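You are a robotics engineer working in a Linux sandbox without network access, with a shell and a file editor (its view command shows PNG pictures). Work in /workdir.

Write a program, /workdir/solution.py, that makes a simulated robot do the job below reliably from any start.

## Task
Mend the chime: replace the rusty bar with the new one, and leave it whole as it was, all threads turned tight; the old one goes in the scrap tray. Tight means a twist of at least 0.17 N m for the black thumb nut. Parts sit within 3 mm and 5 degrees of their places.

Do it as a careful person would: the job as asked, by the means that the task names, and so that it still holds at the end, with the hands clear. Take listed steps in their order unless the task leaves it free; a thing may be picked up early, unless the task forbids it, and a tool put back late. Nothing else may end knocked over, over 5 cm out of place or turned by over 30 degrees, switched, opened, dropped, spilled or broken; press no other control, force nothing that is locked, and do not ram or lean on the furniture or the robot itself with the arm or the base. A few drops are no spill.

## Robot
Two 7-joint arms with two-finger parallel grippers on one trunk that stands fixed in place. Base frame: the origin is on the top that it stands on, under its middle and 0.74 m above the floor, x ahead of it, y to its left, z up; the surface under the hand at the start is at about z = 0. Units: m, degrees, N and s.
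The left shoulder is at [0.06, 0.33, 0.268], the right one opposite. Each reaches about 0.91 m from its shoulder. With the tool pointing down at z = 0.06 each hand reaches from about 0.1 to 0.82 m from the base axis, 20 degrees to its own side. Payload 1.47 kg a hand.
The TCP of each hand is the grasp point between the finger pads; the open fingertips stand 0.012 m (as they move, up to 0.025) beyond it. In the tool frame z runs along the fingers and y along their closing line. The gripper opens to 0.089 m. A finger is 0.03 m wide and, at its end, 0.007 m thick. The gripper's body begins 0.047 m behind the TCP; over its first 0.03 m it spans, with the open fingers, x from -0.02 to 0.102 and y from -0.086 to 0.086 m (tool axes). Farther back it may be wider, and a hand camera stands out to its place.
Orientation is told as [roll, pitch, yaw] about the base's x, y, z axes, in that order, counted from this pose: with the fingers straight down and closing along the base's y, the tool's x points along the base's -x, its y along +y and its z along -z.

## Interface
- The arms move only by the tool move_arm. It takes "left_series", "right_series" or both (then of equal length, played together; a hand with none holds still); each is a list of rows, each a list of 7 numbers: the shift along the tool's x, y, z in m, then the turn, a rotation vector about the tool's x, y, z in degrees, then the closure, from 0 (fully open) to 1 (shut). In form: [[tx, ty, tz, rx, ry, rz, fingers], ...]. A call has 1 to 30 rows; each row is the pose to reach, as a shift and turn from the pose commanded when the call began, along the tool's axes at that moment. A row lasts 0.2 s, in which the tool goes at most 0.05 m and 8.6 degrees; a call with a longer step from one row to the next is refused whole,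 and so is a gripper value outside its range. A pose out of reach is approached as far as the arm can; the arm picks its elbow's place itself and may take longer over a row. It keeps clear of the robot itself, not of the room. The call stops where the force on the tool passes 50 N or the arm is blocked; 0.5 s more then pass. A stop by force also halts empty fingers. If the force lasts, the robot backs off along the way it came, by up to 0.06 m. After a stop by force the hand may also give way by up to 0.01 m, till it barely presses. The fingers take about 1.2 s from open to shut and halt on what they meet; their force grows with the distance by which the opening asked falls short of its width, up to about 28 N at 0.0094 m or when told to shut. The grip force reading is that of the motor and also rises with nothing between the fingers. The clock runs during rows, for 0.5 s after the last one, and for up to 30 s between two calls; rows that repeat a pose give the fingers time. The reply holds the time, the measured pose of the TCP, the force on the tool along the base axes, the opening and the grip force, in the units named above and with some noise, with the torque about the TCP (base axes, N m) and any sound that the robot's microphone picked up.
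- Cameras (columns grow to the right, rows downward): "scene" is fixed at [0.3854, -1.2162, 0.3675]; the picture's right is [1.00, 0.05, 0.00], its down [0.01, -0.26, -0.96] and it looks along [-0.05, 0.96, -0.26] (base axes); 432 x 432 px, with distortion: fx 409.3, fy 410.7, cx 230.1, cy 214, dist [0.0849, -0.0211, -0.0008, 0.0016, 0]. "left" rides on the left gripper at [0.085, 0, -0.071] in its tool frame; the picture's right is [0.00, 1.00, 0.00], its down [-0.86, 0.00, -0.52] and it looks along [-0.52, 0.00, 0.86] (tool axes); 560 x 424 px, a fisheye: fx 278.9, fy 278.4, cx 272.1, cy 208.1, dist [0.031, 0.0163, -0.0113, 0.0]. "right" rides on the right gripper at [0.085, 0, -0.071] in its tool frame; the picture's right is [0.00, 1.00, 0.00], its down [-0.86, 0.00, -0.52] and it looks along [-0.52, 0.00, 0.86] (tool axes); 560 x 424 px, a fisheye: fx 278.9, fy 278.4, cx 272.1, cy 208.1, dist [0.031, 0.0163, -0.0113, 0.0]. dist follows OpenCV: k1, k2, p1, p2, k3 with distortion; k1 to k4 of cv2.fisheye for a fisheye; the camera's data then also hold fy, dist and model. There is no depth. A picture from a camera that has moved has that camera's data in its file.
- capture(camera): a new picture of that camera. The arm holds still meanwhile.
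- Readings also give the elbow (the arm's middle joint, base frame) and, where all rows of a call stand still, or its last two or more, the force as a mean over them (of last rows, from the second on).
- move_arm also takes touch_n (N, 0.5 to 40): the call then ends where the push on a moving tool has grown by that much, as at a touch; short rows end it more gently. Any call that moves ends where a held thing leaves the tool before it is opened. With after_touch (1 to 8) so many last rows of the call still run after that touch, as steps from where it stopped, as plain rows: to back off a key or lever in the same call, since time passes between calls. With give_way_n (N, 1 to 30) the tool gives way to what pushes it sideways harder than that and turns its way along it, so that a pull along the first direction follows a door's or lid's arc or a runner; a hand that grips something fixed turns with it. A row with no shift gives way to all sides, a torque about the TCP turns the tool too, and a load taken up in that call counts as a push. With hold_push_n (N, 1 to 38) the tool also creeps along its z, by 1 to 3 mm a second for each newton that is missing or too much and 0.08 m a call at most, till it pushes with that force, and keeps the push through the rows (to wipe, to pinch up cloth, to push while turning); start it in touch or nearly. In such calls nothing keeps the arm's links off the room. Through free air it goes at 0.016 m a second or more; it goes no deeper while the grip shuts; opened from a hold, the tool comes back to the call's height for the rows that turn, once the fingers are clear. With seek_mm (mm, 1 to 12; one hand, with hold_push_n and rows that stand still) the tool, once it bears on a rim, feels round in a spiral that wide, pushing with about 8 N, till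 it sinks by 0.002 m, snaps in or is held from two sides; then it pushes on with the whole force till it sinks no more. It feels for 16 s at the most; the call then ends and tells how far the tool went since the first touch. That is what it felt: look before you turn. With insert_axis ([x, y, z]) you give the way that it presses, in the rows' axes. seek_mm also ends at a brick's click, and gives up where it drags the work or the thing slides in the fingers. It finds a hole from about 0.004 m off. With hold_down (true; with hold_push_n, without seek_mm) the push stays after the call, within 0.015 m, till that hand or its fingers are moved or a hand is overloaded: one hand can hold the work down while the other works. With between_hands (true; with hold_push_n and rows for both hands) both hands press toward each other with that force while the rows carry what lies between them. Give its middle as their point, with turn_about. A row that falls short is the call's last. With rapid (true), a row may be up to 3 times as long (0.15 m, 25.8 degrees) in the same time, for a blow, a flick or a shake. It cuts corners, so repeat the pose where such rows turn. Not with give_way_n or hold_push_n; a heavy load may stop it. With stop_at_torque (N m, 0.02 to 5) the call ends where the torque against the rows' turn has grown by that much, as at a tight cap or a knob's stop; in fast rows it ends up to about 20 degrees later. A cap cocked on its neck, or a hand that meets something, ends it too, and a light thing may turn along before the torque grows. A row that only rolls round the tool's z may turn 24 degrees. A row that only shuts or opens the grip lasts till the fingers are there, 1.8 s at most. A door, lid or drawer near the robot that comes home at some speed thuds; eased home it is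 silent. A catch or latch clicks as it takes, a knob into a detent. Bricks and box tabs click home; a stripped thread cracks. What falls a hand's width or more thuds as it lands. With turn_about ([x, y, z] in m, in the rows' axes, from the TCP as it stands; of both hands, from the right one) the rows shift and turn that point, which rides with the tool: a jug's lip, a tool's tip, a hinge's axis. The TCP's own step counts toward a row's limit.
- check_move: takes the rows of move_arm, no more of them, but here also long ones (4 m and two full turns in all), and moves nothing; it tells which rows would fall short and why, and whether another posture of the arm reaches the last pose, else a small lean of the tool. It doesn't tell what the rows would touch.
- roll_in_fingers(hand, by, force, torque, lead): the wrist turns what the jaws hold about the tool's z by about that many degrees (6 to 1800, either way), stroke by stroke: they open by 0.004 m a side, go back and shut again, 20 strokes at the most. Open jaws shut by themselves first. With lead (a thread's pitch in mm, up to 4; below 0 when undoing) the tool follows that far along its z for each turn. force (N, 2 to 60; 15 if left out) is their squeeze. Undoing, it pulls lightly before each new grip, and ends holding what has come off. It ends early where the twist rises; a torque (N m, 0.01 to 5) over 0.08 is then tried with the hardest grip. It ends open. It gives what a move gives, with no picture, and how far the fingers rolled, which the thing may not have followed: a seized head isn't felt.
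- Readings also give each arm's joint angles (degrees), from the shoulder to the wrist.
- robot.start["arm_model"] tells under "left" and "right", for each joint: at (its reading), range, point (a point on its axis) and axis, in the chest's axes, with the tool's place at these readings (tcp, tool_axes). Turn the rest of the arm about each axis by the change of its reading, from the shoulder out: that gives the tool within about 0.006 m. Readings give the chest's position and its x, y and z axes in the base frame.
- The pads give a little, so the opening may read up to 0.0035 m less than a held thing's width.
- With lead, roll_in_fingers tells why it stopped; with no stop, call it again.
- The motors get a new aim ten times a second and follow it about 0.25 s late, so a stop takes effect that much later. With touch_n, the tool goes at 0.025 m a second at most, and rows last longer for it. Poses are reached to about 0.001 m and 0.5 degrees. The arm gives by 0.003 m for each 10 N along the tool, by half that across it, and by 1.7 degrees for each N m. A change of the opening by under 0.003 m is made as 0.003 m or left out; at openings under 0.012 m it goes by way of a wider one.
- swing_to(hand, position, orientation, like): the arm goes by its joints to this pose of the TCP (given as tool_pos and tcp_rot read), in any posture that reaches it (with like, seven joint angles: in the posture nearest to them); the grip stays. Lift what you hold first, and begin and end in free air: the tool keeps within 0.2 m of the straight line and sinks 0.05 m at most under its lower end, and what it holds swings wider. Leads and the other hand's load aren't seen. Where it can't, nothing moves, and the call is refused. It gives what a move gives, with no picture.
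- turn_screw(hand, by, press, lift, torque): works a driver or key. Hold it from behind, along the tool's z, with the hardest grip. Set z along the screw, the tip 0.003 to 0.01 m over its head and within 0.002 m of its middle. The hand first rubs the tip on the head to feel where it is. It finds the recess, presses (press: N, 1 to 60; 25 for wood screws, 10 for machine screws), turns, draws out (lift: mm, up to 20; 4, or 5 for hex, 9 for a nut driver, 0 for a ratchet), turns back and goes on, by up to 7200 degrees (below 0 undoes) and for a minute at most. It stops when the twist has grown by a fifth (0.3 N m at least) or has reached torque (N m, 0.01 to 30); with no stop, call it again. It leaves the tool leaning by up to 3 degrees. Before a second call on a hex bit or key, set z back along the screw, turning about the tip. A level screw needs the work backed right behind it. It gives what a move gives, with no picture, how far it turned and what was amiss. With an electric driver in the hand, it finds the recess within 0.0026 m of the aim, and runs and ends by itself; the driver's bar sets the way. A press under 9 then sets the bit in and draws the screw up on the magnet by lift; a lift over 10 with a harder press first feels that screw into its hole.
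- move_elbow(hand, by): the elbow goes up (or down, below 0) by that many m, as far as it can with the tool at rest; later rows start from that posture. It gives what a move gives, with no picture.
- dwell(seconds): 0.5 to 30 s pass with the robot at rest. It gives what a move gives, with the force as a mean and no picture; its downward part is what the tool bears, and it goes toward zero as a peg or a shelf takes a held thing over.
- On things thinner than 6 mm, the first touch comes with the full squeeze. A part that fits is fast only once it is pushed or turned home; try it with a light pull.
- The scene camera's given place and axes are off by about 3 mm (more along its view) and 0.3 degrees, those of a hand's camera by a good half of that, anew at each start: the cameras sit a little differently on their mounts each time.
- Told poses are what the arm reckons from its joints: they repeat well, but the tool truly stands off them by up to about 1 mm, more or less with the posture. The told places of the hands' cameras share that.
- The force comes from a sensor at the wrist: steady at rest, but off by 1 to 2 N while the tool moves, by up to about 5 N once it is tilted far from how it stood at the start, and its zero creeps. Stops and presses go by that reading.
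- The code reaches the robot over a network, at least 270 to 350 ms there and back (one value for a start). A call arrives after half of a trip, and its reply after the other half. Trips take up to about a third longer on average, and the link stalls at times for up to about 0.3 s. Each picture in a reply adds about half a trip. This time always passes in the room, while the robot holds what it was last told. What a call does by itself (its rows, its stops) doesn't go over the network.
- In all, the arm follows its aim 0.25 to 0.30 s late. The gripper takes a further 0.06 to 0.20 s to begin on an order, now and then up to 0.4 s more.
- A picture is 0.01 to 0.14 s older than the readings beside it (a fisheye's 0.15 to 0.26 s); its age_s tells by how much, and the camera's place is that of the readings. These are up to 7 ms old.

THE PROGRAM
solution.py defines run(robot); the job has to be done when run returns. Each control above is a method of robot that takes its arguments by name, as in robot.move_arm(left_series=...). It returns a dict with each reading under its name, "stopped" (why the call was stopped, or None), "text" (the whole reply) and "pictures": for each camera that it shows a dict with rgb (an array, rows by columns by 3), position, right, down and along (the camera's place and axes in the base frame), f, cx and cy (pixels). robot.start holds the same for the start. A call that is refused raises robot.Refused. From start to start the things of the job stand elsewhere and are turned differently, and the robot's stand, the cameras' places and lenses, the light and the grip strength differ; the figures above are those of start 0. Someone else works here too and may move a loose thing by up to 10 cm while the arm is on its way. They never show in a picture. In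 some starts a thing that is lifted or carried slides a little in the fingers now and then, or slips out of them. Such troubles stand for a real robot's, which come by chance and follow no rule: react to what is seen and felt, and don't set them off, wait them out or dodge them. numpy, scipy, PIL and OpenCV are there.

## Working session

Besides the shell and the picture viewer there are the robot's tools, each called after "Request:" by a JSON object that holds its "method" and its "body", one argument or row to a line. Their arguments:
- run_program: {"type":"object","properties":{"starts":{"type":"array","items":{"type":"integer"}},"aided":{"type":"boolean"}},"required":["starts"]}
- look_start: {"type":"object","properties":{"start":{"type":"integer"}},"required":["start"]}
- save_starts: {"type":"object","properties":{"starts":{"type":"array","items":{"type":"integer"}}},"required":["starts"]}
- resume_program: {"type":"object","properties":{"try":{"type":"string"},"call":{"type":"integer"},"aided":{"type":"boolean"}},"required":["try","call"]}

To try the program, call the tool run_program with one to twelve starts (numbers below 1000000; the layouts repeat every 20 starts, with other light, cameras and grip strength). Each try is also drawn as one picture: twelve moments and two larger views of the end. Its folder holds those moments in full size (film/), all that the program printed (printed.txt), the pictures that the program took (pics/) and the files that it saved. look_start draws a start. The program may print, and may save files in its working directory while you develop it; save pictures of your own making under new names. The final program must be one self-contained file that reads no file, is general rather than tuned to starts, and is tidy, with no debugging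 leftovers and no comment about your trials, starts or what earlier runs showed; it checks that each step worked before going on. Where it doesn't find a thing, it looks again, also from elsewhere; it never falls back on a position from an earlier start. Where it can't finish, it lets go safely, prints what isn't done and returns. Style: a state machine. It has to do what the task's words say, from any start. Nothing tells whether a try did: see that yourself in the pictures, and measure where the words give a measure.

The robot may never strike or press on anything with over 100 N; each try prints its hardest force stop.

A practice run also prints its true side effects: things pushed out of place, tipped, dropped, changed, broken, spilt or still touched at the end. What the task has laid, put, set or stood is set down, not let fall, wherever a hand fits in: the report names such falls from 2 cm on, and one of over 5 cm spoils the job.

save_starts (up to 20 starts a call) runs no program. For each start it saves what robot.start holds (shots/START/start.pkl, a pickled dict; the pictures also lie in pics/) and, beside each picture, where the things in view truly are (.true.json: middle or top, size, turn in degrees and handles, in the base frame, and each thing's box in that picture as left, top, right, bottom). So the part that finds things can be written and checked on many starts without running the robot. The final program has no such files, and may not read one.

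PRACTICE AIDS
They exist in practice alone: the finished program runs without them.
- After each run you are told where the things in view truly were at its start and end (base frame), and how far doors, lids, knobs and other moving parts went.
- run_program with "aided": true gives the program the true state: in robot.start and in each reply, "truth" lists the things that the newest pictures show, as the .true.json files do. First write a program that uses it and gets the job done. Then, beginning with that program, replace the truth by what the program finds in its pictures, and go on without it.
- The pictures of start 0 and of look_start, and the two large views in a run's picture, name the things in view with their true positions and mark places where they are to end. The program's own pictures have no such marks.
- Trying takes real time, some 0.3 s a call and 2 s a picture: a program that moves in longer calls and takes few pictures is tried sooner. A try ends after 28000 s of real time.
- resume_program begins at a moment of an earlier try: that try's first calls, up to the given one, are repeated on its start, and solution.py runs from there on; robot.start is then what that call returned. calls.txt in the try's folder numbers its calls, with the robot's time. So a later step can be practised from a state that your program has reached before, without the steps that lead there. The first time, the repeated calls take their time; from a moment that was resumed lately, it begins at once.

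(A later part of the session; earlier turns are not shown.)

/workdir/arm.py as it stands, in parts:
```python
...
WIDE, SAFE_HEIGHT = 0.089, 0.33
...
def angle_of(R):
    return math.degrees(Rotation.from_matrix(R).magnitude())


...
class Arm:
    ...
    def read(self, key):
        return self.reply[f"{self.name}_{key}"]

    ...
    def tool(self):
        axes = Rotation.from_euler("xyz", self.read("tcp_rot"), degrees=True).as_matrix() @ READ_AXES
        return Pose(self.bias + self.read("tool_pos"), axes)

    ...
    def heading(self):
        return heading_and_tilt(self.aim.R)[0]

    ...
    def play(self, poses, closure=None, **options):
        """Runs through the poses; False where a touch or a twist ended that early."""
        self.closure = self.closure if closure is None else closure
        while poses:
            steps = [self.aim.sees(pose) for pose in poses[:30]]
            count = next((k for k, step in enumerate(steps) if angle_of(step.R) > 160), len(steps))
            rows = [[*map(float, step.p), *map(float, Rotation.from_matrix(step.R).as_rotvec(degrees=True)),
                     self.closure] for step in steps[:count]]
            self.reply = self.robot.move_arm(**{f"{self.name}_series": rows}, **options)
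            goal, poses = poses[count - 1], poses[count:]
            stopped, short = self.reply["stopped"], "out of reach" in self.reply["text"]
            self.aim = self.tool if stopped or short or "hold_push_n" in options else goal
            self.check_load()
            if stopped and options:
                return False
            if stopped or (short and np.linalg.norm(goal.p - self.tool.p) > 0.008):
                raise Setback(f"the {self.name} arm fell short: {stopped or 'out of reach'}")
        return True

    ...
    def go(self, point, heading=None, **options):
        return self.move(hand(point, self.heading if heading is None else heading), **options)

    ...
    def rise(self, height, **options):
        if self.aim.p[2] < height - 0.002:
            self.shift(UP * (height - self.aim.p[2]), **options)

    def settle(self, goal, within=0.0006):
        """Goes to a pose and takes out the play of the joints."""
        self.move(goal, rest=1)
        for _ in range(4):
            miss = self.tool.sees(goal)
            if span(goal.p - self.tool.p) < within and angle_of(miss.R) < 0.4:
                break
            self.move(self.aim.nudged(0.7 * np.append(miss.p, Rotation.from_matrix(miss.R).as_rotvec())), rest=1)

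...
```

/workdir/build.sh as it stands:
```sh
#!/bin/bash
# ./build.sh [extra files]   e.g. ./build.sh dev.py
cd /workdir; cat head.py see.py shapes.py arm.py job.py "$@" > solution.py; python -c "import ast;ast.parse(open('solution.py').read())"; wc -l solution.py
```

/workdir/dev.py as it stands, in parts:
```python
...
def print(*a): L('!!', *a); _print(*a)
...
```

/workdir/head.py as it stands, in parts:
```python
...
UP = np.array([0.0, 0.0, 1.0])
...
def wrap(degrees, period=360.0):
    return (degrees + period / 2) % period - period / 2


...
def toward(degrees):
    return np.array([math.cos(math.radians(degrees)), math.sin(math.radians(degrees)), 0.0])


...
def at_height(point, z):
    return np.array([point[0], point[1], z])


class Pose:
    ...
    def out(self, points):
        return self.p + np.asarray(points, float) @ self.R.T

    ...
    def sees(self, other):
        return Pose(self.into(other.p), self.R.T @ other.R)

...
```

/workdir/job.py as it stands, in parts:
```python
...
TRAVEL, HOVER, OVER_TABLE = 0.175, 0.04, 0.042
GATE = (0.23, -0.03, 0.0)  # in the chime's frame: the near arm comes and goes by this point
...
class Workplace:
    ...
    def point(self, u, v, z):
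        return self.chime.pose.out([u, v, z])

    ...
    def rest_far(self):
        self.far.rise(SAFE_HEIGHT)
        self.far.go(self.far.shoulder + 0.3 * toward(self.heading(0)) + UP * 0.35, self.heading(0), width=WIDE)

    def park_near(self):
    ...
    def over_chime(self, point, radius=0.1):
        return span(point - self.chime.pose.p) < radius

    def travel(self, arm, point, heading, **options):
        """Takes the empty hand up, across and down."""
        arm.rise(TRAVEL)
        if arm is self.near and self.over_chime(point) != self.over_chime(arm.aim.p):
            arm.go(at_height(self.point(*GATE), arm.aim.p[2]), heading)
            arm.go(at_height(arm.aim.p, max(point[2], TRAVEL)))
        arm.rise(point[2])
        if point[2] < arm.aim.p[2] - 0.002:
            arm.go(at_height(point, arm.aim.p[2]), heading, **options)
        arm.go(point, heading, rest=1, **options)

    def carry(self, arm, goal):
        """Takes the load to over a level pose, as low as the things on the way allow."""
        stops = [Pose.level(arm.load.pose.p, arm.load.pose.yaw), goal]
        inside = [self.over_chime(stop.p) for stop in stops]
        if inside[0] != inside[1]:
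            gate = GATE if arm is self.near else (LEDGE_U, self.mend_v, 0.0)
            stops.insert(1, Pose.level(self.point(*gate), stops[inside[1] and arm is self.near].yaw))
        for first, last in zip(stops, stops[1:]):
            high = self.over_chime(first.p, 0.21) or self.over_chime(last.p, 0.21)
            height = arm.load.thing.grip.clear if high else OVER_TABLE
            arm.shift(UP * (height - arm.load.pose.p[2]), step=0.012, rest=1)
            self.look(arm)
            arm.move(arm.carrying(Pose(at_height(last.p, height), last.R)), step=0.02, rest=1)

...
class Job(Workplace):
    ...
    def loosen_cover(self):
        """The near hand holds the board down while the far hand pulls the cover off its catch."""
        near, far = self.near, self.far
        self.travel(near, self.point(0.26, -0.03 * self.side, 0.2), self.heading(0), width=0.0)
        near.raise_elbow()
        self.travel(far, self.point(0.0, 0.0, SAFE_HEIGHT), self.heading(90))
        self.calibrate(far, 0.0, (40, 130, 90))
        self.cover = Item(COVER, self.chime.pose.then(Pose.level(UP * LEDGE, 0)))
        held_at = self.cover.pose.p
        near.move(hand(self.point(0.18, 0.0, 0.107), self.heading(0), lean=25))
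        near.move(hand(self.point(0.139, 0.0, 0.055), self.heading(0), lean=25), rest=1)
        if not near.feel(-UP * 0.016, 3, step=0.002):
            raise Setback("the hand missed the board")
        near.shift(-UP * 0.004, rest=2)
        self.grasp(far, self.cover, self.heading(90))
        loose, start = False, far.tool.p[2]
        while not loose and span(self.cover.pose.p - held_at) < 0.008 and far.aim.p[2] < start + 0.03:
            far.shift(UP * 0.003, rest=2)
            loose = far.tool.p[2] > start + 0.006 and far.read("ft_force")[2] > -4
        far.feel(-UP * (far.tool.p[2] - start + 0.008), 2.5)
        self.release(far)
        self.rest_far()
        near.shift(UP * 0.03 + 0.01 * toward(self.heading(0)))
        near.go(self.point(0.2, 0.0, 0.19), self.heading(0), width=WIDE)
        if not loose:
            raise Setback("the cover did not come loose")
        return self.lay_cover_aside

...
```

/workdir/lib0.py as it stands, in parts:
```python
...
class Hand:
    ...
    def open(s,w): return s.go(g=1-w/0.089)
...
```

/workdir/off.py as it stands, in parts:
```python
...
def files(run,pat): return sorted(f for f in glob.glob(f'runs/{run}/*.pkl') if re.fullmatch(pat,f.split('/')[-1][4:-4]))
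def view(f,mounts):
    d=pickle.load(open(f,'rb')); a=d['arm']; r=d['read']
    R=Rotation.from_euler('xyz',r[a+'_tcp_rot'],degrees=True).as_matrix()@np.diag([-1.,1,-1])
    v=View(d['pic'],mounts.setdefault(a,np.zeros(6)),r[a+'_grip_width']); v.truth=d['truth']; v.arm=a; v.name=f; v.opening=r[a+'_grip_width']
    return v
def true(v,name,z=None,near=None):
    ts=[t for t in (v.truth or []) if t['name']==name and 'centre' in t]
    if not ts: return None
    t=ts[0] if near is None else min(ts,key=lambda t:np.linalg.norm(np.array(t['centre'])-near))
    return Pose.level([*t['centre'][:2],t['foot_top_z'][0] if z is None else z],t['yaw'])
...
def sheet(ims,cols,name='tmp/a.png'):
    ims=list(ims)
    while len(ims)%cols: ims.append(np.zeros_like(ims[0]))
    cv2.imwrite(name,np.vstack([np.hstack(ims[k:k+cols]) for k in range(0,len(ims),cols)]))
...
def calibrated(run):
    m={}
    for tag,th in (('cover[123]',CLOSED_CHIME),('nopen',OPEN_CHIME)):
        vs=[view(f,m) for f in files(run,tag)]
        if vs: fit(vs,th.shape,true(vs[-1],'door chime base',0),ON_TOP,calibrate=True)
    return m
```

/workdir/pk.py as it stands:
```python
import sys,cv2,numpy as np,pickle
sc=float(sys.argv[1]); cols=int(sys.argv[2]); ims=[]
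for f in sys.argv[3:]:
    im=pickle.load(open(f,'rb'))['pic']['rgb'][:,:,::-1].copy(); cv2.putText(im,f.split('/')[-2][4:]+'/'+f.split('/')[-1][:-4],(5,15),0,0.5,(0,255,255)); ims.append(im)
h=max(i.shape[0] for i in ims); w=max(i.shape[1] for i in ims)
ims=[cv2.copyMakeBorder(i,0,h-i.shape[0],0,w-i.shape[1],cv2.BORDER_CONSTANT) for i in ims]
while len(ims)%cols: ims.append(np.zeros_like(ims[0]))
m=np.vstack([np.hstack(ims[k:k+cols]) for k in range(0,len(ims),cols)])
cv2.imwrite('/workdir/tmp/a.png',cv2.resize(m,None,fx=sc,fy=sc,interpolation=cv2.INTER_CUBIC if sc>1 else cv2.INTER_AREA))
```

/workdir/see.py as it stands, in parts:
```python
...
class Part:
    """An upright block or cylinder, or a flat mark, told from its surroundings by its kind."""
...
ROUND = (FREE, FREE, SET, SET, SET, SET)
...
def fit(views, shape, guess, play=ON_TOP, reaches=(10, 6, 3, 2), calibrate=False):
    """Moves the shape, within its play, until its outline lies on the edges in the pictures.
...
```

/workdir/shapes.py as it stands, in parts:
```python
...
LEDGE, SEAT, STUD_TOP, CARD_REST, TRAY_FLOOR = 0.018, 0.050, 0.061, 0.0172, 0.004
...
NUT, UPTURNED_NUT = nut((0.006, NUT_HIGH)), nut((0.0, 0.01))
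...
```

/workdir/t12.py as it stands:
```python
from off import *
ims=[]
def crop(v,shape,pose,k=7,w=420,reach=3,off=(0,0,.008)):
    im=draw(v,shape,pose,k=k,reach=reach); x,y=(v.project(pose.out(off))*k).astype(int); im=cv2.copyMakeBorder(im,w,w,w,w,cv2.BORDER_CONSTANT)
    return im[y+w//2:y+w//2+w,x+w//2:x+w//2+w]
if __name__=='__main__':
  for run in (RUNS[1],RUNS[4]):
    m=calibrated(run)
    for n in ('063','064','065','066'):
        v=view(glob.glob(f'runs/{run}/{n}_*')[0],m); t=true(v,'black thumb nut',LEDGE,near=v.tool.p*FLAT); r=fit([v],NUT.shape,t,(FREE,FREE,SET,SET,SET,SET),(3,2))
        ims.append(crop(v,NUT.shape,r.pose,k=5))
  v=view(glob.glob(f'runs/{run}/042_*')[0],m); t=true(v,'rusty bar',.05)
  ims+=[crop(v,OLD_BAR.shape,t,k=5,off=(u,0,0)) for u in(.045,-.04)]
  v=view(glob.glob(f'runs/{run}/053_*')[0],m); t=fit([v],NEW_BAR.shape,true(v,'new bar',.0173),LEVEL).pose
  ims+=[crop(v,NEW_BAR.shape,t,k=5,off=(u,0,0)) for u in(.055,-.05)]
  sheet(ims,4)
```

```bash
cd /workdir && grep -h -B1 "'by': 0.2" runs/026_start*/log.txt | cut -c1-120; sed -n '/== snug_nut/,/== close_cover/p' runs/026_start16/log.txt | grep -o 'Mz [-0-9.]* w [0-9.]*\|== snug' | awk '/snug/{printf "\n"} /w 0.02/{printf "%s ", $2}'; echo; python - <<'EOF'
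s=open('arm.py').read()
s=s.replace('''            if stopped or (short and np.linalg.norm(goal.p - self.tool.p) > 0.008):
''','''            miss = self.tool.sees(goal)
            if stopped or (short and (poses or np.linalg.norm(miss.p) > 0.005 or angle_of(miss.R) > 2)):
''')
open('arm.py','w').write(s)
s=open('job.py').read()
old=s[s.index('    def travel(self'):s.index('    def carry(self')]
new='''    def travel(self, arm, point, heading, **options):
        """Takes the empty hand up, across and down."""
        arm.rise(TRAVEL)
        if arm is self.near:
            gate, by_gate = self.point(*GATE), self.over_chime(point) != self.over_chime(arm.aim.p)
        else:  # the far hand has room to rise and to turn round only over the middle of the chime
            gate = self.chime.pose.p
            by_gate = (point[2] > 0.3) != (arm.aim.p[2] > 0.3) \\
                or (point[2] < 0.3 and abs(wrap(heading - arm.heading)) > 90)
        if by_gate:
            arm.go(at_height(gate, arm.aim.p[2]), heading if arm is self.near else None)
            arm.go(at_height(gate, max(point[2], TRAVEL)), heading)
        arm.rise(point[2])
        if point[2] < arm.aim.p[2] - 0.002:
            arm.go(at_height(point, arm.aim.p[2]), heading, **options)
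        arm.go(point, heading, rest=1, **options)

'''
s=s.replace(old,new)
s=s.replace('''        self.far.rise(SAFE_HEIGHT)
        self.far.go(self.far.shoulder + 0.3 * toward(self.heading(0)) + UP * 0.35, self.heading(0), width=WIDE)
''','''        rest = self.far.shoulder + 0.3 * toward(self.heading(0)) + UP * SAFE_HEIGHT
        self.travel(self.far, rest, self.heading(0), width=WIDE)
''')
s=s.replace('''        self.travel(far, self.point(0.0, 0.0, SAFE_HEIGHT), self.heading(90))
''','')
open('job.py','w').write(s)
EOF
./build.sh dev.py
```

```text
  . 25 r 47.2 [259.2 -29.2 200.4] F [0.3, -0.1, 0.0] Mz 0.01 w 0.0 J [-58, -33, 41, 144, 23, 63, 12] 
  * 26 r 48.7 [260.0 -29.4 200.2] F [0.2, 0.1, -0.3] Mz 0.01 w 0.0 J [-39, -27, 25, 145, 12, 60, 21] {'by': 0.2} right h
--
  . 25 r 48.9 [259.4 -29.5 200.2] F [0.1, -0.4, 0.5] Mz 0.0 w 0.0 J [-39, -38, 28, 151, 19, 64, 20] 
  * 26 r 50.3 [259.5 -29.5 200.2] F [0.1, -0.3, 0.2] Mz 0.01 w 0.0 J [-33, -37, 23, 151, 15, 63, 24] {'by': 0.2} right h
--
  . 25 r 46.4 [260.7 -28.6 199.9] F [-0.2, 0.1, 0.0] Mz 0.0 w 0.0 J [-54, -25, 44, 139, 20, 61, 22] 
  * 26 r 48.2 [261.1 -28.9 200.2] F [0.0, 0.1, -0.2] Mz 0.0 w 0.0 J [-15, -18, 8, 140, 2, 58, 36] {'by': 0.2} right hand
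--
  . 24 l 44.5 [259.5  29.6 199.5] F [-0.2, 0.2, -0.3] Mz 0.0 w 0.0 J [-44, -27, 30, 144, 15, 60, 20] 
  * 25 l 45.8 [259.7  29.8 199.4] F [-0.4, 0.1, -0.4] Mz 0.0 w 0.0 J [-35, -25, 22, 144, 10, 59, 24] {'by': 0.2} left ha

-0.01 0.27 0.27 0.35 0.34 
0.08 0.2 0.18 0.21 0.28 0.26 0.31 
-0.02 0.15 0.19 0.18 0.18 0.21 0.37 0.34 
-0.03 0.19 0.21 0.26 0.3 
1166 solution.py
```

Request:
{"method": "run_program", "body": {
  "starts": [0,14,19,1,2,3,4,5,6,7],
  "aided": true
}}

```text
start 0: the program ran to its end; ended at 1461 s after 490 calls; force stops 0; side effects: none; picture: runs/027_start0/film.png
truly, at the start (base frame, m): new bar middle [0.353, -0.463, 0.019], turned -66.0 degrees; chime cover middle [0.226, -0.198, 0.057], turned -45.0 degrees; scrap tray top [0.544, -0.552, 0.004], turned -45.0 degrees; leaflet middle [0.509, -0.138, 0.133], turned -46.0 degrees; card rest middle [0.353, -0.463, 0.009], turned -66.0 degrees; scrap tray middle [0.544, -0.552, 0.013], turned -45.0 degrees; door chime base middle [0.226, -0.198, 0.03], turned -45.0 degrees
truly, at the end (base frame, m): brass tone bar middle [0.26, -0.163, 0.052], turned -45.0 degrees; new bar middle [0.195, -0.227, 0.052], turned -46.0 degrees; black thumb nut middle [0.226, -0.259, 0.062], turned -1.0 degrees; black thumb nut middle [0.228, -0.131, 0.062], turned -59.0 degrees; black thumb nut middle [0.291, -0.195, 0.062], turned -59.0 degrees; chime cover middle [0.227, -0.195, 0.057], turned -45.0 degrees; rusty bar middle [0.545, -0.552, 0.006], turned -45.0 degrees; scrap tray top [0.545, -0.552, 0.004], turned -45.0 degrees; card rest middle [0.353, -0.463, 0.009], turned -66.0 degrees; leaflet middle [0.509, -0.138, 0.133], turned -46.0 degrees; door chime base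 middle [0.227, -0.195, 0.03], turned -45.0 degrees; scrap tray middle [0.545, -0.552, 0.013], turned -45.0 degrees
The chime is mended.

start 14: the program ran to its end; ended at 1415 s after 449 calls; force stops 0; side effects: none; picture: runs/027_start14/film.png
truly, at the start (base frame, m): new bar middle [0.421, -0.334, 0.019], turned -26.0 degrees; chime cover middle [0.191, -0.163, 0.057], turned -45.0 degrees; scrap tray top [0.509, -0.516, 0.004], turned -45.0 degrees; leaflet middle [0.472, -0.076, 0.133], turned -37.0 degrees; scrap tray middle [0.509, -0.516, 0.013], turned -45.0 degrees; card rest middle [0.421, -0.334, 0.009], turned -26.0 degrees; door chime base middle [0.191, -0.163, 0.03], turned -45.0 degrees
truly, at the end (base frame, m): brass tone bar middle [0.225, -0.127, 0.052], turned -46.0 degrees; new bar middle [0.159, -0.19, 0.052], turned -46.0 degrees; black thumb nut middle [0.19, -0.223, 0.062], turned 113.0 degrees; black thumb nut middle [0.194, -0.094, 0.062], turned -62.0 degrees; black thumb nut middle [0.256, -0.159, 0.062], turned -60.0 degrees; chime cover middle [0.192, -0.159, 0.057], turned -46.0 degrees; rusty bar middle [0.509, -0.516, 0.006], turned -45.0 degrees; scrap tray top [0.51, -0.516, 0.004], turned -45.0 degrees; card rest middle [0.421, -0.333, 0.009], turned -26.0 degrees; leaflet middle [0.472, -0.076, 0.133], turned -37.0 degrees; door chime base middle [0.192, -0.159, 0.03], turned -46.0 degrees; scrap tray middle [0.51, -0.516, 0.013], turned -45.0 degrees
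The chime is mended.

start 19: the program ran to its end; ended at 823 s after 305 calls; force stops 0; side effects: none; picture: runs/027_start19/film.png
truly, at the start (base frame, m): new bar middle [0.478, 0.315, 0.019], turned 33.0 degrees; chime cover middle [0.233, 0.191, 0.057], turned 45.0 degrees; scrap tray top [0.587, 0.509, 0.004], turned 45.0 degrees; leaflet middle [0.285, 0.604, 0.133], turned 36.0 degrees; door chime base middle [0.233, 0.191, 0.03], turned 45.0 degrees; card rest middle [0.478, 0.315, 0.009], turned 33.0 degrees; scrap tray middle [0.587, 0.509, 0.013], turned 45.0 degrees
truly, at the end (base frame, m): brass tone bar middle [0.201, 0.222, 0.052], turned 45.0 degrees; new bar middle [0.479, 0.314, 0.019], turned 34.0 degrees; black thumb nut middle [0.3, 0.301, 0.026], turned -74.0 degrees; black thumb nut middle [0.345, 0.255, 0.026], turned -75.0 degrees; black thumb nut middle [0.169, 0.191, 0.062], turned 45.0 degrees; black thumb nut middle [0.233, 0.254, 0.062], turned 45.0 degrees; chime cover middle [0.614, 0.237, 0.039], turned 45.0 degrees; rusty bar middle [0.414, 0.33, 0.002], turned 42.0 degrees; scrap tray top [0.587, 0.509, 0.004], turned 45.0 degrees; card rest middle [0.479, 0.314, 0.009], turned 35.0 degrees; door chime base middle [0.233, 0.189, 0.03], turned 45.0 degrees; leaflet middle [0.285, 0.604, 0.133], turned 36.0 degrees; scrap tray middle [0.587, 0.509, 0.013], turned 45.0 degrees
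scrap_old_bar: the rusty bar slipped from the fingers
scrap_old_bar: the rusty bar is not to be seen
scrap_old_bar: the rusty bar is not to be seen
scrap_old_bar: the rusty bar is not to be seen
scrap_old_bar: the rusty bar is not to be seen
scrap_old_bar: the rusty bar is not to be seen
Not done: scrap_old_bar and all that follows.

start 1: the program ran to its end; ended at 1456 s after 506 calls; force stops 0; side effects: none; picture: runs/027_start1/film.png
truly, at the start (base frame, m): new bar middle [0.338, -0.452, 0.019], turned -37.0 degrees; chime cover middle [0.226, -0.198, 0.057], turned -45.0 degrees; scrap tray top [0.544, -0.552, 0.004], turned -45.0 degrees; leaflet middle [0.618, -0.076, 0.133], turned -52.0 degrees; door chime base middle [0.226, -0.198, 0.03], turned -45.0 degrees; card rest middle [0.338, -0.452, 0.009], turned -37.0 degrees; scrap tray middle [0.544, -0.552, 0.013], turned -45.0 degrees
truly, at the end (base frame, m): brass tone bar middle [0.261, -0.162, 0.052], turned -46.0 degrees; new bar middle [0.196, -0.226, 0.052], turned -46.0 degrees; black thumb nut middle [0.227, -0.258, 0.062], turned 2.0 degrees; black thumb nut middle [0.23, -0.13, 0.062], turned -64.0 degrees; black thumb nut middle [0.293, -0.194, 0.062], turned -62.0 degrees; chime cover middle [0.228, -0.194, 0.057], turned -46.0 degrees; rusty bar middle [0.545, -0.551, 0.006], turned -45.0 degrees; scrap tray top [0.544, -0.552, 0.004], turned -45.0 degrees; card rest middle [0.338, -0.452, 0.009], turned -37.0 degrees; door chime base middle [0.228, -0.194, 0.03], turned -46.0 degrees; scrap tray middle [0.544, -0.552, 0.013], turned -45.0 degrees; leaflet middle [0.618, -0.076, 0.133], turned -52.0 degrees
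The chime is mended.

start 2: the program ran to its end; ended at 1445 s after 480 calls; force stops 0; side effects: none; picture: runs/027_start2/film.png
truly, at the start (base frame, m): new bar middle [0.369, -0.429, 0.019], turned -36.0 degrees; chime cover middle [0.226, -0.198, 0.057], turned -45.0 degrees; scrap tray top [0.544, -0.552, 0.004], turned -45.0 degrees; leaflet middle [0.572, -0.105, 0.133], turned -32.0 degrees; card rest middle [0.369, -0.429, 0.009], turned -36.0 degrees; scrap tray middle [0.544, -0.552, 0.013], turned -45.0 degrees; door chime base middle [0.226, -0.198, 0.03], turned -45.0 degrees
truly, at the end (base frame, m): brass tone bar middle [0.259, -0.163, 0.052], turned -45.0 degrees; new bar middle [0.194, -0.228, 0.052], turned -45.0 degrees; black thumb nut middle [0.226, -0.26, 0.062], turned -8.0 degrees; black thumb nut middle [0.227, -0.131, 0.062], turned -63.0 degrees; black thumb nut middle [0.291, -0.195, 0.062], turned -64.0 degrees; chime cover middle [0.226, -0.195, 0.057], turned -45.0 degrees; rusty bar middle [0.544, -0.55, 0.006], turned -45.0 degrees; scrap tray top [0.544, -0.552, 0.004], turned -45.0 degrees; card rest middle [0.369, -0.429, 0.009], turned -36.0 degrees; door chime base middle [0.226, -0.195, 0.03], turned -45.0 degrees; scrap tray middle [0.544, -0.552, 0.013], turned -45.0 degrees; leaflet middle [0.572, -0.105, 0.133], turned -32.0 degrees
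The chime is mended.

start 3: the program ran to its end; ended at 1476 s after 454 calls; force stops 0; side effects: none; picture: runs/027_start3/film.png
truly, at the start (base frame, m): new bar middle [0.413, -0.37, 0.019], turned -78.0 degrees; chime cover middle [0.226, -0.198, 0.057], turned -45.0 degrees; scrap tray top [0.544, -0.552, 0.004], turned -45.0 degrees; leaflet middle [0.569, -0.05, 0.133], turned -49.0 degrees; card rest middle [0.413, -0.37, 0.009], turned -78.0 degrees; door chime base middle [0.226, -0.198, 0.03], turned -45.0 degrees; scrap tray middle [0.544, -0.552, 0.013], turned -45.0 degrees
truly, at the end (base frame, m): brass tone bar middle [0.262, -0.159, 0.052], turned -46.0 degrees; new bar middle [0.197, -0.223, 0.052], turned -46.0 degrees; black thumb nut middle [0.227, -0.255, 0.062], turned -4.0 degrees; black thumb nut middle [0.231, -0.126, 0.062], turned -62.0 degrees; black thumb nut middle [0.293, -0.191, 0.062], turned -62.0 degrees; chime cover middle [0.229, -0.19, 0.057], turned -46.0 degrees; rusty bar middle [0.545, -0.552, 0.006], turned -45.0 degrees; scrap tray top [0.545, -0.551, 0.004], turned -45.0 degrees; card rest middle [0.413, -0.371, 0.009], turned -78.0 degrees; door chime base middle [0.229, -0.19, 0.03], turned -46.0 degrees; scrap tray middle [0.545, -0.551, 0.013], turned -45.0 degrees; leaflet middle [0.569, -0.05, 0.133], turned -49.0 degrees
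The chime is mended.

start 4: the program ran to its end; ended at 1440 s after 462 calls; force stops 0; side effects: none; picture: runs/027_start4/film.png
truly, at the start (base frame, m): new bar middle [0.422, -0.378, 0.019], turned -49.0 degrees; chime cover middle [0.226, -0.198, 0.057], turned -45.0 degrees; scrap tray top [0.544, -0.552, 0.004], turned -45.0 degrees; card rest middle [0.422, -0.378, 0.009], turned -49.0 degrees; leaflet middle [0.618, -0.167, 0.133], turned -52.0 degrees; scrap tray middle [0.544, -0.552, 0.013], turned -45.0 degrees; door chime base middle [0.226, -0.198, 0.03], turned -45.0 degrees
truly, at the end (base frame, m): brass tone bar middle [0.262, -0.162, 0.052], turned -45.0 degrees; new bar middle [0.197, -0.227, 0.052], turned -44.0 degrees; black thumb nut middle [0.229, -0.259, 0.062], turned -4.0 degrees; black thumb nut middle [0.23, -0.13, 0.062], turned -56.0 degrees; black thumb nut middle [0.294, -0.193, 0.062], turned -56.0 degrees; chime cover middle [0.23, -0.194, 0.057], turned -45.0 degrees; rusty bar middle [0.546, -0.552, 0.006], turned -45.0 degrees; scrap tray top [0.544, -0.552, 0.004], turned -45.0 degrees; card rest middle [0.422, -0.378, 0.009], turned -49.0 degrees; door chime base middle [0.23, -0.194, 0.03], turned -45.0 degrees; leaflet middle [0.618, -0.167, 0.133], turned -52.0 degrees; scrap tray middle [0.544, -0.552, 0.013], turned -45.0 degrees
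The chime is mended.

start 5: the program ran to its end; ended at 1358 s after 452 calls; force stops 0; side effects: none; picture: runs/027_start5/film.png
truly, at the start (base frame, m): new bar middle [0.467, -0.325, 0.019], turned -84.0 degrees; chime cover middle [0.226, -0.198, 0.057], turned -45.0 degrees; scrap tray top [0.544, -0.552, 0.004], turned -45.0 degrees; leaflet middle [0.611, -0.051, 0.133], turned -50.0 degrees; scrap tray middle [0.544, -0.552, 0.013], turned -45.0 degrees; card rest middle [0.467, -0.325, 0.009], turned -84.0 degrees; door chime base middle [0.226, -0.198, 0.03], turned -45.0 degrees
truly, at the end (base frame, m): brass tone bar middle [0.26, -0.16, 0.052], turned -45.0 degrees; new bar middle [0.194, -0.224, 0.052], turned -46.0 degrees; black thumb nut middle [0.226, -0.256, 0.062], turned 0.0 degrees; black thumb nut middle [0.228, -0.128, 0.062], turned -56.0 degrees; black thumb nut middle [0.291, -0.192, 0.062], turned -59.0 degrees; chime cover middle [0.227, -0.192, 0.057], turned -46.0 degrees; rusty bar middle [0.545, -0.551, 0.006], turned -45.0 degrees; scrap tray top [0.545, -0.552, 0.004], turned -45.0 degrees; card rest middle [0.467, -0.325, 0.009], turned -84.0 degrees; door chime base middle [0.227, -0.192, 0.03], turned -45.0 degrees; scrap tray middle [0.545, -0.552, 0.013], turned -45.0 degrees; leaflet middle [0.611, -0.051, 0.133], turned -50.0 degrees
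The chime is mended.

start 6: the program ran to its end; ended at 1406 s after 483 calls; force stops 0; side effects: none; picture: runs/027_start6/film.png
truly, at the start (base frame, m): new bar middle [0.334, -0.477, 0.019], turned -48.0 degrees; chime cover middle [0.226, -0.198, 0.057], turned -45.0 degrees; scrap tray top [0.544, -0.552, 0.004], turned -45.0 degrees; leaflet middle [0.58, -0.089, 0.133], turned -41.0 degrees; card rest middle [0.334, -0.477, 0.009], turned -48.0 degrees; scrap tray middle [0.544, -0.552, 0.013], turned -45.0 degrees; door chime base middle [0.226, -0.198, 0.03], turned -45.0 degrees
truly, at the end (base frame, m): brass tone bar middle [0.259, -0.163, 0.052], turned -46.0 degrees; new bar middle [0.195, -0.228, 0.052], turned -46.0 degrees; black thumb nut middle [0.225, -0.259, 0.062], turned 4.0 degrees; black thumb nut middle [0.228, -0.131, 0.062], turned -57.0 degrees; black thumb nut middle [0.291, -0.195, 0.062], turned -57.0 degrees; chime cover middle [0.227, -0.195, 0.057], turned -46.0 degrees; rusty bar middle [0.546, -0.551, 0.006], turned -45.0 degrees; scrap tray top [0.544, -0.552, 0.004], turned -45.0 degrees; card rest middle [0.335, -0.476, 0.009], turned -48.0 degrees; door chime base middle [0.227, -0.195, 0.03], turned -46.0 degrees; scrap tray middle [0.544, -0.552, 0.013], turned -45.0 degrees; leaflet middle [0.58, -0.089, 0.133], turned -41.0 degrees
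The chime is mended.

start 7: the program ran to its end; ended at 1455 s after 480 calls; force stops 0; side effects: none; picture: runs/027_start7/film.png
truly, at the start (base frame, m): new bar middle [0.365, -0.427, 0.019], turned -59.0 degrees; chime cover middle [0.226, -0.198, 0.057], turned -45.0 degrees; scrap tray top [0.544, -0.552, 0.004], turned -45.0 degrees; card rest middle [0.365, -0.427, 0.009], turned -59.0 degrees; leaflet middle [0.593, -0.136, 0.133], turned -49.0 degrees; scrap tray middle [0.544, -0.552, 0.013], turned -45.0 degrees; door chime base middle [0.226, -0.198, 0.03], turned -45.0 degrees
truly, at the end (base frame, m): brass tone bar middle [0.262, -0.162, 0.052], turned -45.0 degrees; new bar middle [0.197, -0.228, 0.052], turned -45.0 degrees; black thumb nut middle [0.229, -0.259, 0.062], turned 2.0 degrees; black thumb nut middle [0.23, -0.131, 0.062], turned -61.0 degrees; black thumb nut middle [0.294, -0.194, 0.062], turned -61.0 degrees; chime cover middle [0.229, -0.195, 0.057], turned -45.0 degrees; rusty bar middle [0.544, -0.552, 0.006], turned -45.0 degrees; scrap tray top [0.545, -0.551, 0.004], turned -45.0 degrees; card rest middle [0.365, -0.427, 0.009], turned -59.0 degrees; door chime base middle [0.229, -0.195, 0.03], turned -45.0 degrees; leaflet middle [0.593, -0.136, 0.133], turned -49.0 degrees; scrap tray middle [0.545, -0.551, 0.013], turned -45.0 degrees
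close_cover: the cover is no longer where it was
The chime is mended.
```

```bash
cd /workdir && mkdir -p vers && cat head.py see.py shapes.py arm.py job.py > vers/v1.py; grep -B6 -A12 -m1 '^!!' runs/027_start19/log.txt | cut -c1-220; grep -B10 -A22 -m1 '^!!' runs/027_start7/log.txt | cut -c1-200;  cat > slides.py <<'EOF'
import re,sys,glob
for f in sorted(glob.glob(f'runs/{sys.argv[1]}_*/log.txt')):
    last=None; out=[]; state=''; low=[]
    for l in open(f):
        if l.startswith('=='): state=l.split()[1]
        m=re.match(r' #(\d+) held \[([^\]]*)\] \[([^\]]*)\] ([a-z ]*) \[.* tilt (\S+)',l)
        if m:
            h=[float(x) for x in m[3].split()]; sh=max(float(x) for x in m[2].split(','))
            if sh<.7: low.append(f'#{m[1]}held{m[4][:5]}:{sh}')
            if last and last[0]==m[4] and int(m[1])-last[2]==1 and max(abs(a-b) for a,b in zip(h,last[1]))>1.0: out.append(f'#{m[1]} {state} {[round(a-b,1) for a,b in zip(h,last[1])]}')
            last=(m[4],h,int(m[1]))
        m=re.match(r' #(\d+) sight (\w+) \[([^\]]*)\] ([a-z ]*) \[',l)
        if m:
            sh=max(float(x) for x in m[3].split(','))
            if sh<.65: low.append(f'#{m[1]}{m[4][:5]}:{sh}{m[2][0]}')
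        m=re.match(r' #(\d+) on stud \[([^\]]*)\]',l)
        if m and float(m[2])<.72: low.append(f'#{m[1]}stud:{m[2]}')
        if 'heard' in l and 'pop' not in l and 'snap' not in l: out.append(state+' '+l[l.index('heard'):].strip())
    print(f.split('/')[1],'|',' ; '.join(out),'\n     low:',' '.join(low))
EOF
python slides.py 027
```

```text
 #53 held [0.99, 0.99, 1.0] [ 0.2  0.6 19.1] rusty bar [  0.7 -47.1  50.1] yaw -0.0 tilt 0.0 err [1.3 0.0 0.1] yaw -0.3 truetilt 0
  * 190 l 652.2 [  0.3 -46.8  81.0] F [-0.6, 0.4, -1.3] Mz -0.02 w 0.0281 J [-14, -44, 63, 163, 50, 52, 48] {'touch_n': 7}
  . 191 l 653.8 [ -0.0 -46.0  96.7] F [-0.8, 0.0, -1.1] Mz -0.01 w 0.0281 J [-13, -46, 59, 163, 48, 56, 49] 
 #54 held [0.99, 0.99, 0.99] [ 0.0  0.6 21.5] rusty bar [  0.2 -46.9  75.2] yaw -0.0 tilt 0.4 err [ 0.7 -0.2  0.2] yaw -0.3 truetilt 0
  . 193 l 657.8 [229.2 -29.6  99.3] F [-0.1, 0.2, -1.2] Mz 0.0 w 0.0281 J [-57, -16, 58, 149, 21, 40, 29] 
  * 194 l 659.3 [228.5 -29.8  64.0] F [-0.1, 0.6, 0.1] Mz 0.0 w 0.0 J [-63, -7, 65, 151, 11, 31, 36]  stopped in row 5 (left hand): the held thing left the tool
!! scrap_old_bar: the rusty bar slipped from the fingers
  . 195 l 661.7 [229.1 -29.2 175.1] F [-0.6, 0.2, -0.3] Mz -0.01 w 0.0 J [-51, -28, 49, 143, 24, 57, 25] 
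  . 196 l 664.2 [229.2 -29.2 174.8] F [-0.5, 0.1, -0.1] Mz -0.01 w 0.0888 J [-51, -28, 49, 143, 24, 57, 25] 
== scrap_old_bar call 196
  . 197 l 666.9 [477.6 -21.1 174.3] F [-0.4, 0.5, 0.3] Mz 0.0 w 0.0888 J [-57, 26, 45, 100, -21, 62, 39] 
 #55 sight True [0.83] scrap tray [476.8 -21.8  -0.1] yaw 0.3 tilt 0.0 err [0.6 0.1 0.2] yaw 0.0 truetilt 0
  . 199 l 670.4 [230.0 -29.6 174.5] F [0.3, 0.4, 0.2] Mz -0.01 w 0.0888 J [-52, -27, 49, 143, 25, 58, -55] 
  . 200 l 671.4 [230.1 -29.6 189.6] F [-0.1, 0.2, 0.4] Mz -0.02 w 0.0888 J [-52, -29, 48, 141, 24, 61, -55] 
  . 201 l 673.7 [ 30.5   0.9 190.3] F [-0.1, 0.3, 0.6] Mz 0.0 w 0.0888 J [-20, -69, 41, 159, 39, 84, -42] 
  . 203 l 676.4 [ 30.4   0.5 190.1] F [-0.3, 0.1, 0.3] Mz -0.01 w 0.0888 J [-29, -76, 45, 158, 44, 91, -9] 
  . 205 l 679.1 [ 29.8   0.0 189.9] F [-0.1, 0.2, 0.2] Mz -0.01 w 0.0888 J [-37, -84, 48, 157, 49, 99, 24] 
 #58 sight True [0.9] chime [233.7 189.0  -0.1] yaw 44.7 tilt 0.0 err [ 0.7  0.0 -0.1] yaw -0.3 truetilt 0
 #58 calibrated left 0.91 [-0.2 -1.4  2.4 -2.0  1.1  0.8] bias [0.3 0.2 0.1] err [0.8 0.2 0.0] yaw -0.3 truetilt 0
  . 420 r 1355.1 [232.1 -29.8 173.7] F [-0.7, 1.3, -0.3] Mz 0.0 w 0.0887 J [-55, -37, 43, 150, 28, 61, -77] 
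  . 421 r 1357.5 [  2.3   1.2 174.0] F [-1.0, 1.2, -0.2] Mz 0.0 w 0.0887 J [-18, -77, 45, 162, 44, 89, -50] 
 #101 sight True [0.82] chime [ 228.1 -196.0    0.3] yaw -45.2 tilt 0.0 err [0.1 0.0 0.3] yaw -0.2 truetilt 0
  . 423 r 1360.4 [232.6 -30.5 174.2] F [-0.9, 1.4, -0.5] Mz 0.0 w 0.0887 J [-55, -37, 43, 150, 28, 61, -77] 
  . 424 r 1361.5 [232.1 -30.3 174.2] F [-0.9, 1.0, -0.3] Mz 0.01 w 0.0887 J [-55, -37, 43, 150, 28, 61, -77] 
  . 425 r 1364.6 [ 498.8 -212.3  176.2] F [-0.8, 1.3, -0.4] Mz 0.01 w 0.0887 J [-80, 15, 38, 109, -11, 57, -81] 
 #102 sight True [0.99] cover [ 497.4 -211.1    0.0] yaw -0.2 tilt 0.1 err [-0.5  0.3  0.1] yaw -0.4 truetilt 0
  . 427 r 1366.8 [ 498.8 -212.3  176.0] F [-0.8, 1.2, -0.4] Mz 0.01 w 0.0697 J [-80, 15, 37, 109, -11, 57, -81] 
  . 428 r 1368.3 [ 499.4 -211.7  126.3] F [-0.8, 1.3, -0.2] Mz 0.01 w 0.0697 J [-78, 20, 35, 113, -14, 51, -79] 
 #103 sight True [0.01, 0.97, 0.51, 0.49] cover [ 402.4 -198.1    0.2] yaw 1.4 tilt 0.0 err [-0.1 -0.2  0.2] yaw 0.2 truetilt 0
!! close_cover: the cover is no longer where it was
  . 430 r 1370.7 [ 498.5 -211.5  176.3] F [-1.0, 1.2, -0.3] Mz 0.0 w 0.0697 J [-78, 15, 36, 110, -10, 57, -81] 
  . 431 r 1372.2 [ 498.5 -211.5  175.9] F [-0.9, 1.1, -0.4] Mz 0.0 w 0.0887 J [-78, 15, 36, 110, -10, 57, -81] 
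== close_cover call 431
  . 432 r 1375.3 [232.3 -30.0 174.3] F [-0.8, 0.9, -0.4] Mz 0.01 w 0.0887 J [-56, -38, 44, 150, 29, 61, -78] 
  . 433 r 1376.4 [232.8 -30.2 174.5] F [-0.8, 1.1, -0.6] Mz 0.01 w 0.0887 J [-57, -38, 44, 150, 29, 61, -78] 
  . 434 r 1378.8 [  2.4   1.2 173.4] F [-1.0, 1.2, -0.7] Mz 0.0 w 0.0887 J [-18, -78, 46, 162, 45, 90, -51] 
 #104 sight True [0.82] chime [ 228.2 -196.0    0.2] yaw -45.3 tilt 0.0 err [0.2 0.0 0.2] yaw -0.3 truetilt 0
  . 436 r 1381.7 [233.1 -30.0 174.9] F [-0.7, 0.9, -0.4] Mz -0.01 w 0.0887 J [-57, -37, 44, 150, 29, 62, -78] 
  . 437 r 1382.8 [232.7 -29.7 174.9] F [-1.0, 1.0, -0.7] Mz 0.0 w 0.0887 J [-57, -38, 44, 150, 29, 61, -78] 
  . 438 r 1385.4 [ 403.9 -198.9  175.7] F [-0.7, 1.0, -0.4] Mz 0.01 w 0.0887 J [-78, -5, 34, 131, 3, 53, -90] 
 #105 sight True [0.99] cover [ 402.1 -198.1    0.3] yaw 1.5 tilt 0.1 err [-0.5  0.0  0.2] yaw 0.2 truetilt 0
  . 440 r 1387.6 [ 403.8 -198.6  175.6] F [-0.9, 1.2, -0.5] Mz 0.0 w 0.0697 J [-77, -5, 34, 131, 3, 53, -92] 
  . 441 r 1389.1 [ 404.0 -197.9  126.6] F [-0.6, 0.8, -0.5] Mz 0.01 w 0.0697 J [-77, 0, 33, 134, 0, 44, -88] 
 #106 sight True [0.95] cover [ 402.0 -198.2    0.2] yaw 1.5 tilt 0.1 err [-0.7  0.0  0.1] yaw 0.2 truetilt 0
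  . 443 r 1390.9 [ 403.6 -198.0  116.2] F [-1.0, 0.8, -0.4] Mz 0.01 w 0.0697 J [-76, 1, 33, 135, -1, 42, -87] 
  . 444 r 1392.2 [ 402.9 -198.8  116.1] F [-1.0, 1.3, -0.7] Mz 0.01 w 0.0697 J [-76, 1, 33, 135, -1, 42, -88] 
  * 445 r 1394.7 [ 403.4 -199.0   85.7] F [-0.9, 0.8, -0.6] Mz 0.01 w 0.0697 J [-76, 6, 32, 137, -5, 37, -85] {'touch_n': 4}
 #107 sight True [0.87] cover [ 402.1 -198.3    0.3] yaw 1.5 tilt 0.1 err [-0.6 -0.2  0.2] yaw 0.3 truetilt 0
  . 447 r 1396.9 [ 403.2 -199.0   85.9] F [-0.9, 1.2, -0.3] Mz 0.0 w 0.0401 J [-76, 6, 32, 137, -5, 37, -85] 
 #108 held [0.88, 0.88, 0.33] [ 0.6  0.2 85.4] cover [ 402.9 -198.3    0.4] yaw 1.4 tilt 0.0 err [-0.1  0.3  0.3] yaw 0.2 truetilt 0
  * 449 r 1399.8 [ 403.3 -198.6   97.9] F [-0.8, 1.0, -2.3] Mz 0.0 w 0.0401 J [-76, 4, 32, 136, -3, 39, -86] {'touch_n': 7}
  . 450 r 1401.5 [ 402.9 -198.4  127.5] F [-0.7, 0.8, -2.4] Mz 0.0 w 0.0401 J [-75, 0, 32, 134, 0, 44, -89] 
027_start0 |  
     low: #36heldthumb:0.6 #113chime:0.52F #114chime:0.6T
027_start1 | #66 seat_new_bar [0.5, 0.4, -2.5] ; #67 seat_new_bar [-0.5, -0.3, 2.1] 
     low: #44heldthumb:0.68 #115chime:0.59T
027_start14 |  
     low: #94stud:0.69 #105chime:0.52F #106chime:0.58T #107chime:0.64T
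027_start19 | #21 lay_cover_aside [0.0, 0.1, 2.4] ; #54 scrap_old_bar [-0.2, 0.0, 2.4] 
     low: #44heldthumb:0.65 #59rusty:0.4F #60rusty:0.43F #61rusty:0.43F #62rusty:0.41F #67rusty:0.41F #68rusty:0.43F #69rusty:0.43F #70rusty:0.42F #75rusty:0.41F #76rusty:0.43F #77rusty:0.43F #78rusty:0.43F #83rusty:0.41F #84rusty:0.42F #85rusty:0.45F #86rusty:0.42F #91rusty:0.41F #92rusty:0.45F #93rusty:0.42F #94rusty:0.41F
027_start2 | #22 lay_cover_aside [0.2, -0.1, 3.8] ; #62 seat_new_bar [0.2, 0.2, -1.6] 
     low: #106chime:0.52F #108chime:0.62T
027_start3 |  
     low: #103chime:0.59T
027_start4 |  
     low: #108chime:0.54F #109chime:0.63T
027_start5 | #66 seat_new_bar [0.3, 0.2, -1.8] ; #67 seat_new_bar [-0.4, -0.2, 1.5] 
     low: #89heldthumb:0.67 #109chime:0.64T
027_start6 | #42 lay_nut_aside [0.0, -0.1, 3.0] 
     low: #40heldthumb:0.55 #41heldthumb:0.55 #43heldthumb:0.6 #44heldthumb:0.6 #100stud:0.65 #112chime:0.59T #113chime:0.58T #114chime:0.64T
027_start7 | #41 lay_nut_aside [0.0, 0.1, -1.4] ; #110 close_cover [-0.1, 0.1, 4.3] ; #112 close_cover [-0.2, 0.1, 4.6] 
     low: #44heldthumb:0.6 #111chime:0.46F #112chime:0.61T
```

```bash
cd /workdir && R=runs/027_start19 && python pk.py 1.4 2 $R/055* $R/059* $R/060* $R/061*
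```

```text
(no output)
```

View /workdir/tmp/a.png

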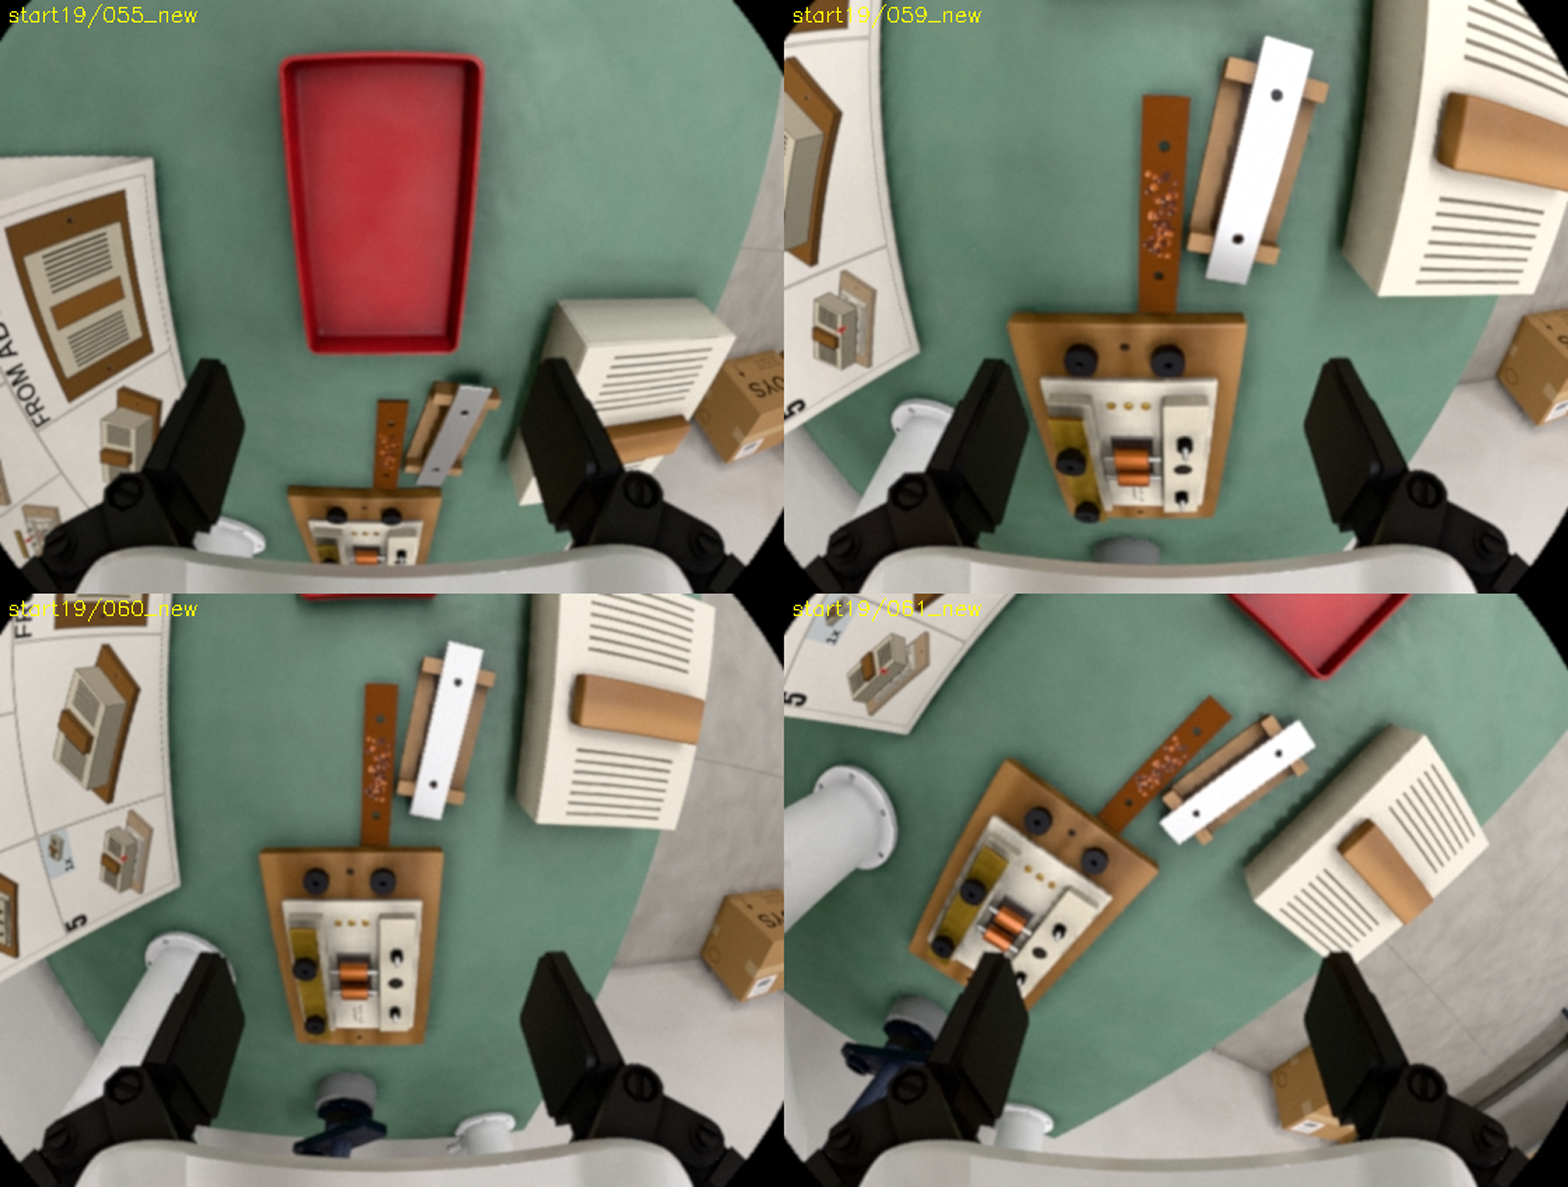

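```bash
cd /workdir
cat > t19.py <<'EOF'
from off import *
from t12 import crop
m=calibrated('023_start14')
ims=[]
for f in ['runs/023_start14/081_drop.pkl']+files('024_start14','.*')[:7]:
    v=view(f,m); t=true(v,'black thumb nut',LEDGE,near=np.array([.273,-.261,0]))
    if t is None: continue
    r=fit([v],UPTURNED_NUT.shape,t,ROUND,(6,3,2))
    sh=UPTURNED_NUT.shape+[Part('black',0.006,(0.016,0.016))]
    v.lens['rgb']=np.clip(v.lens['rgb'].astype(float)*2.0,0,255).astype(np.uint8)
    ims.append(crop(v,sh,r.pose,k=6,w=400,reach=2))
sheet(ims,4)
EOF
python t19.py
```

```text
(no output)
```

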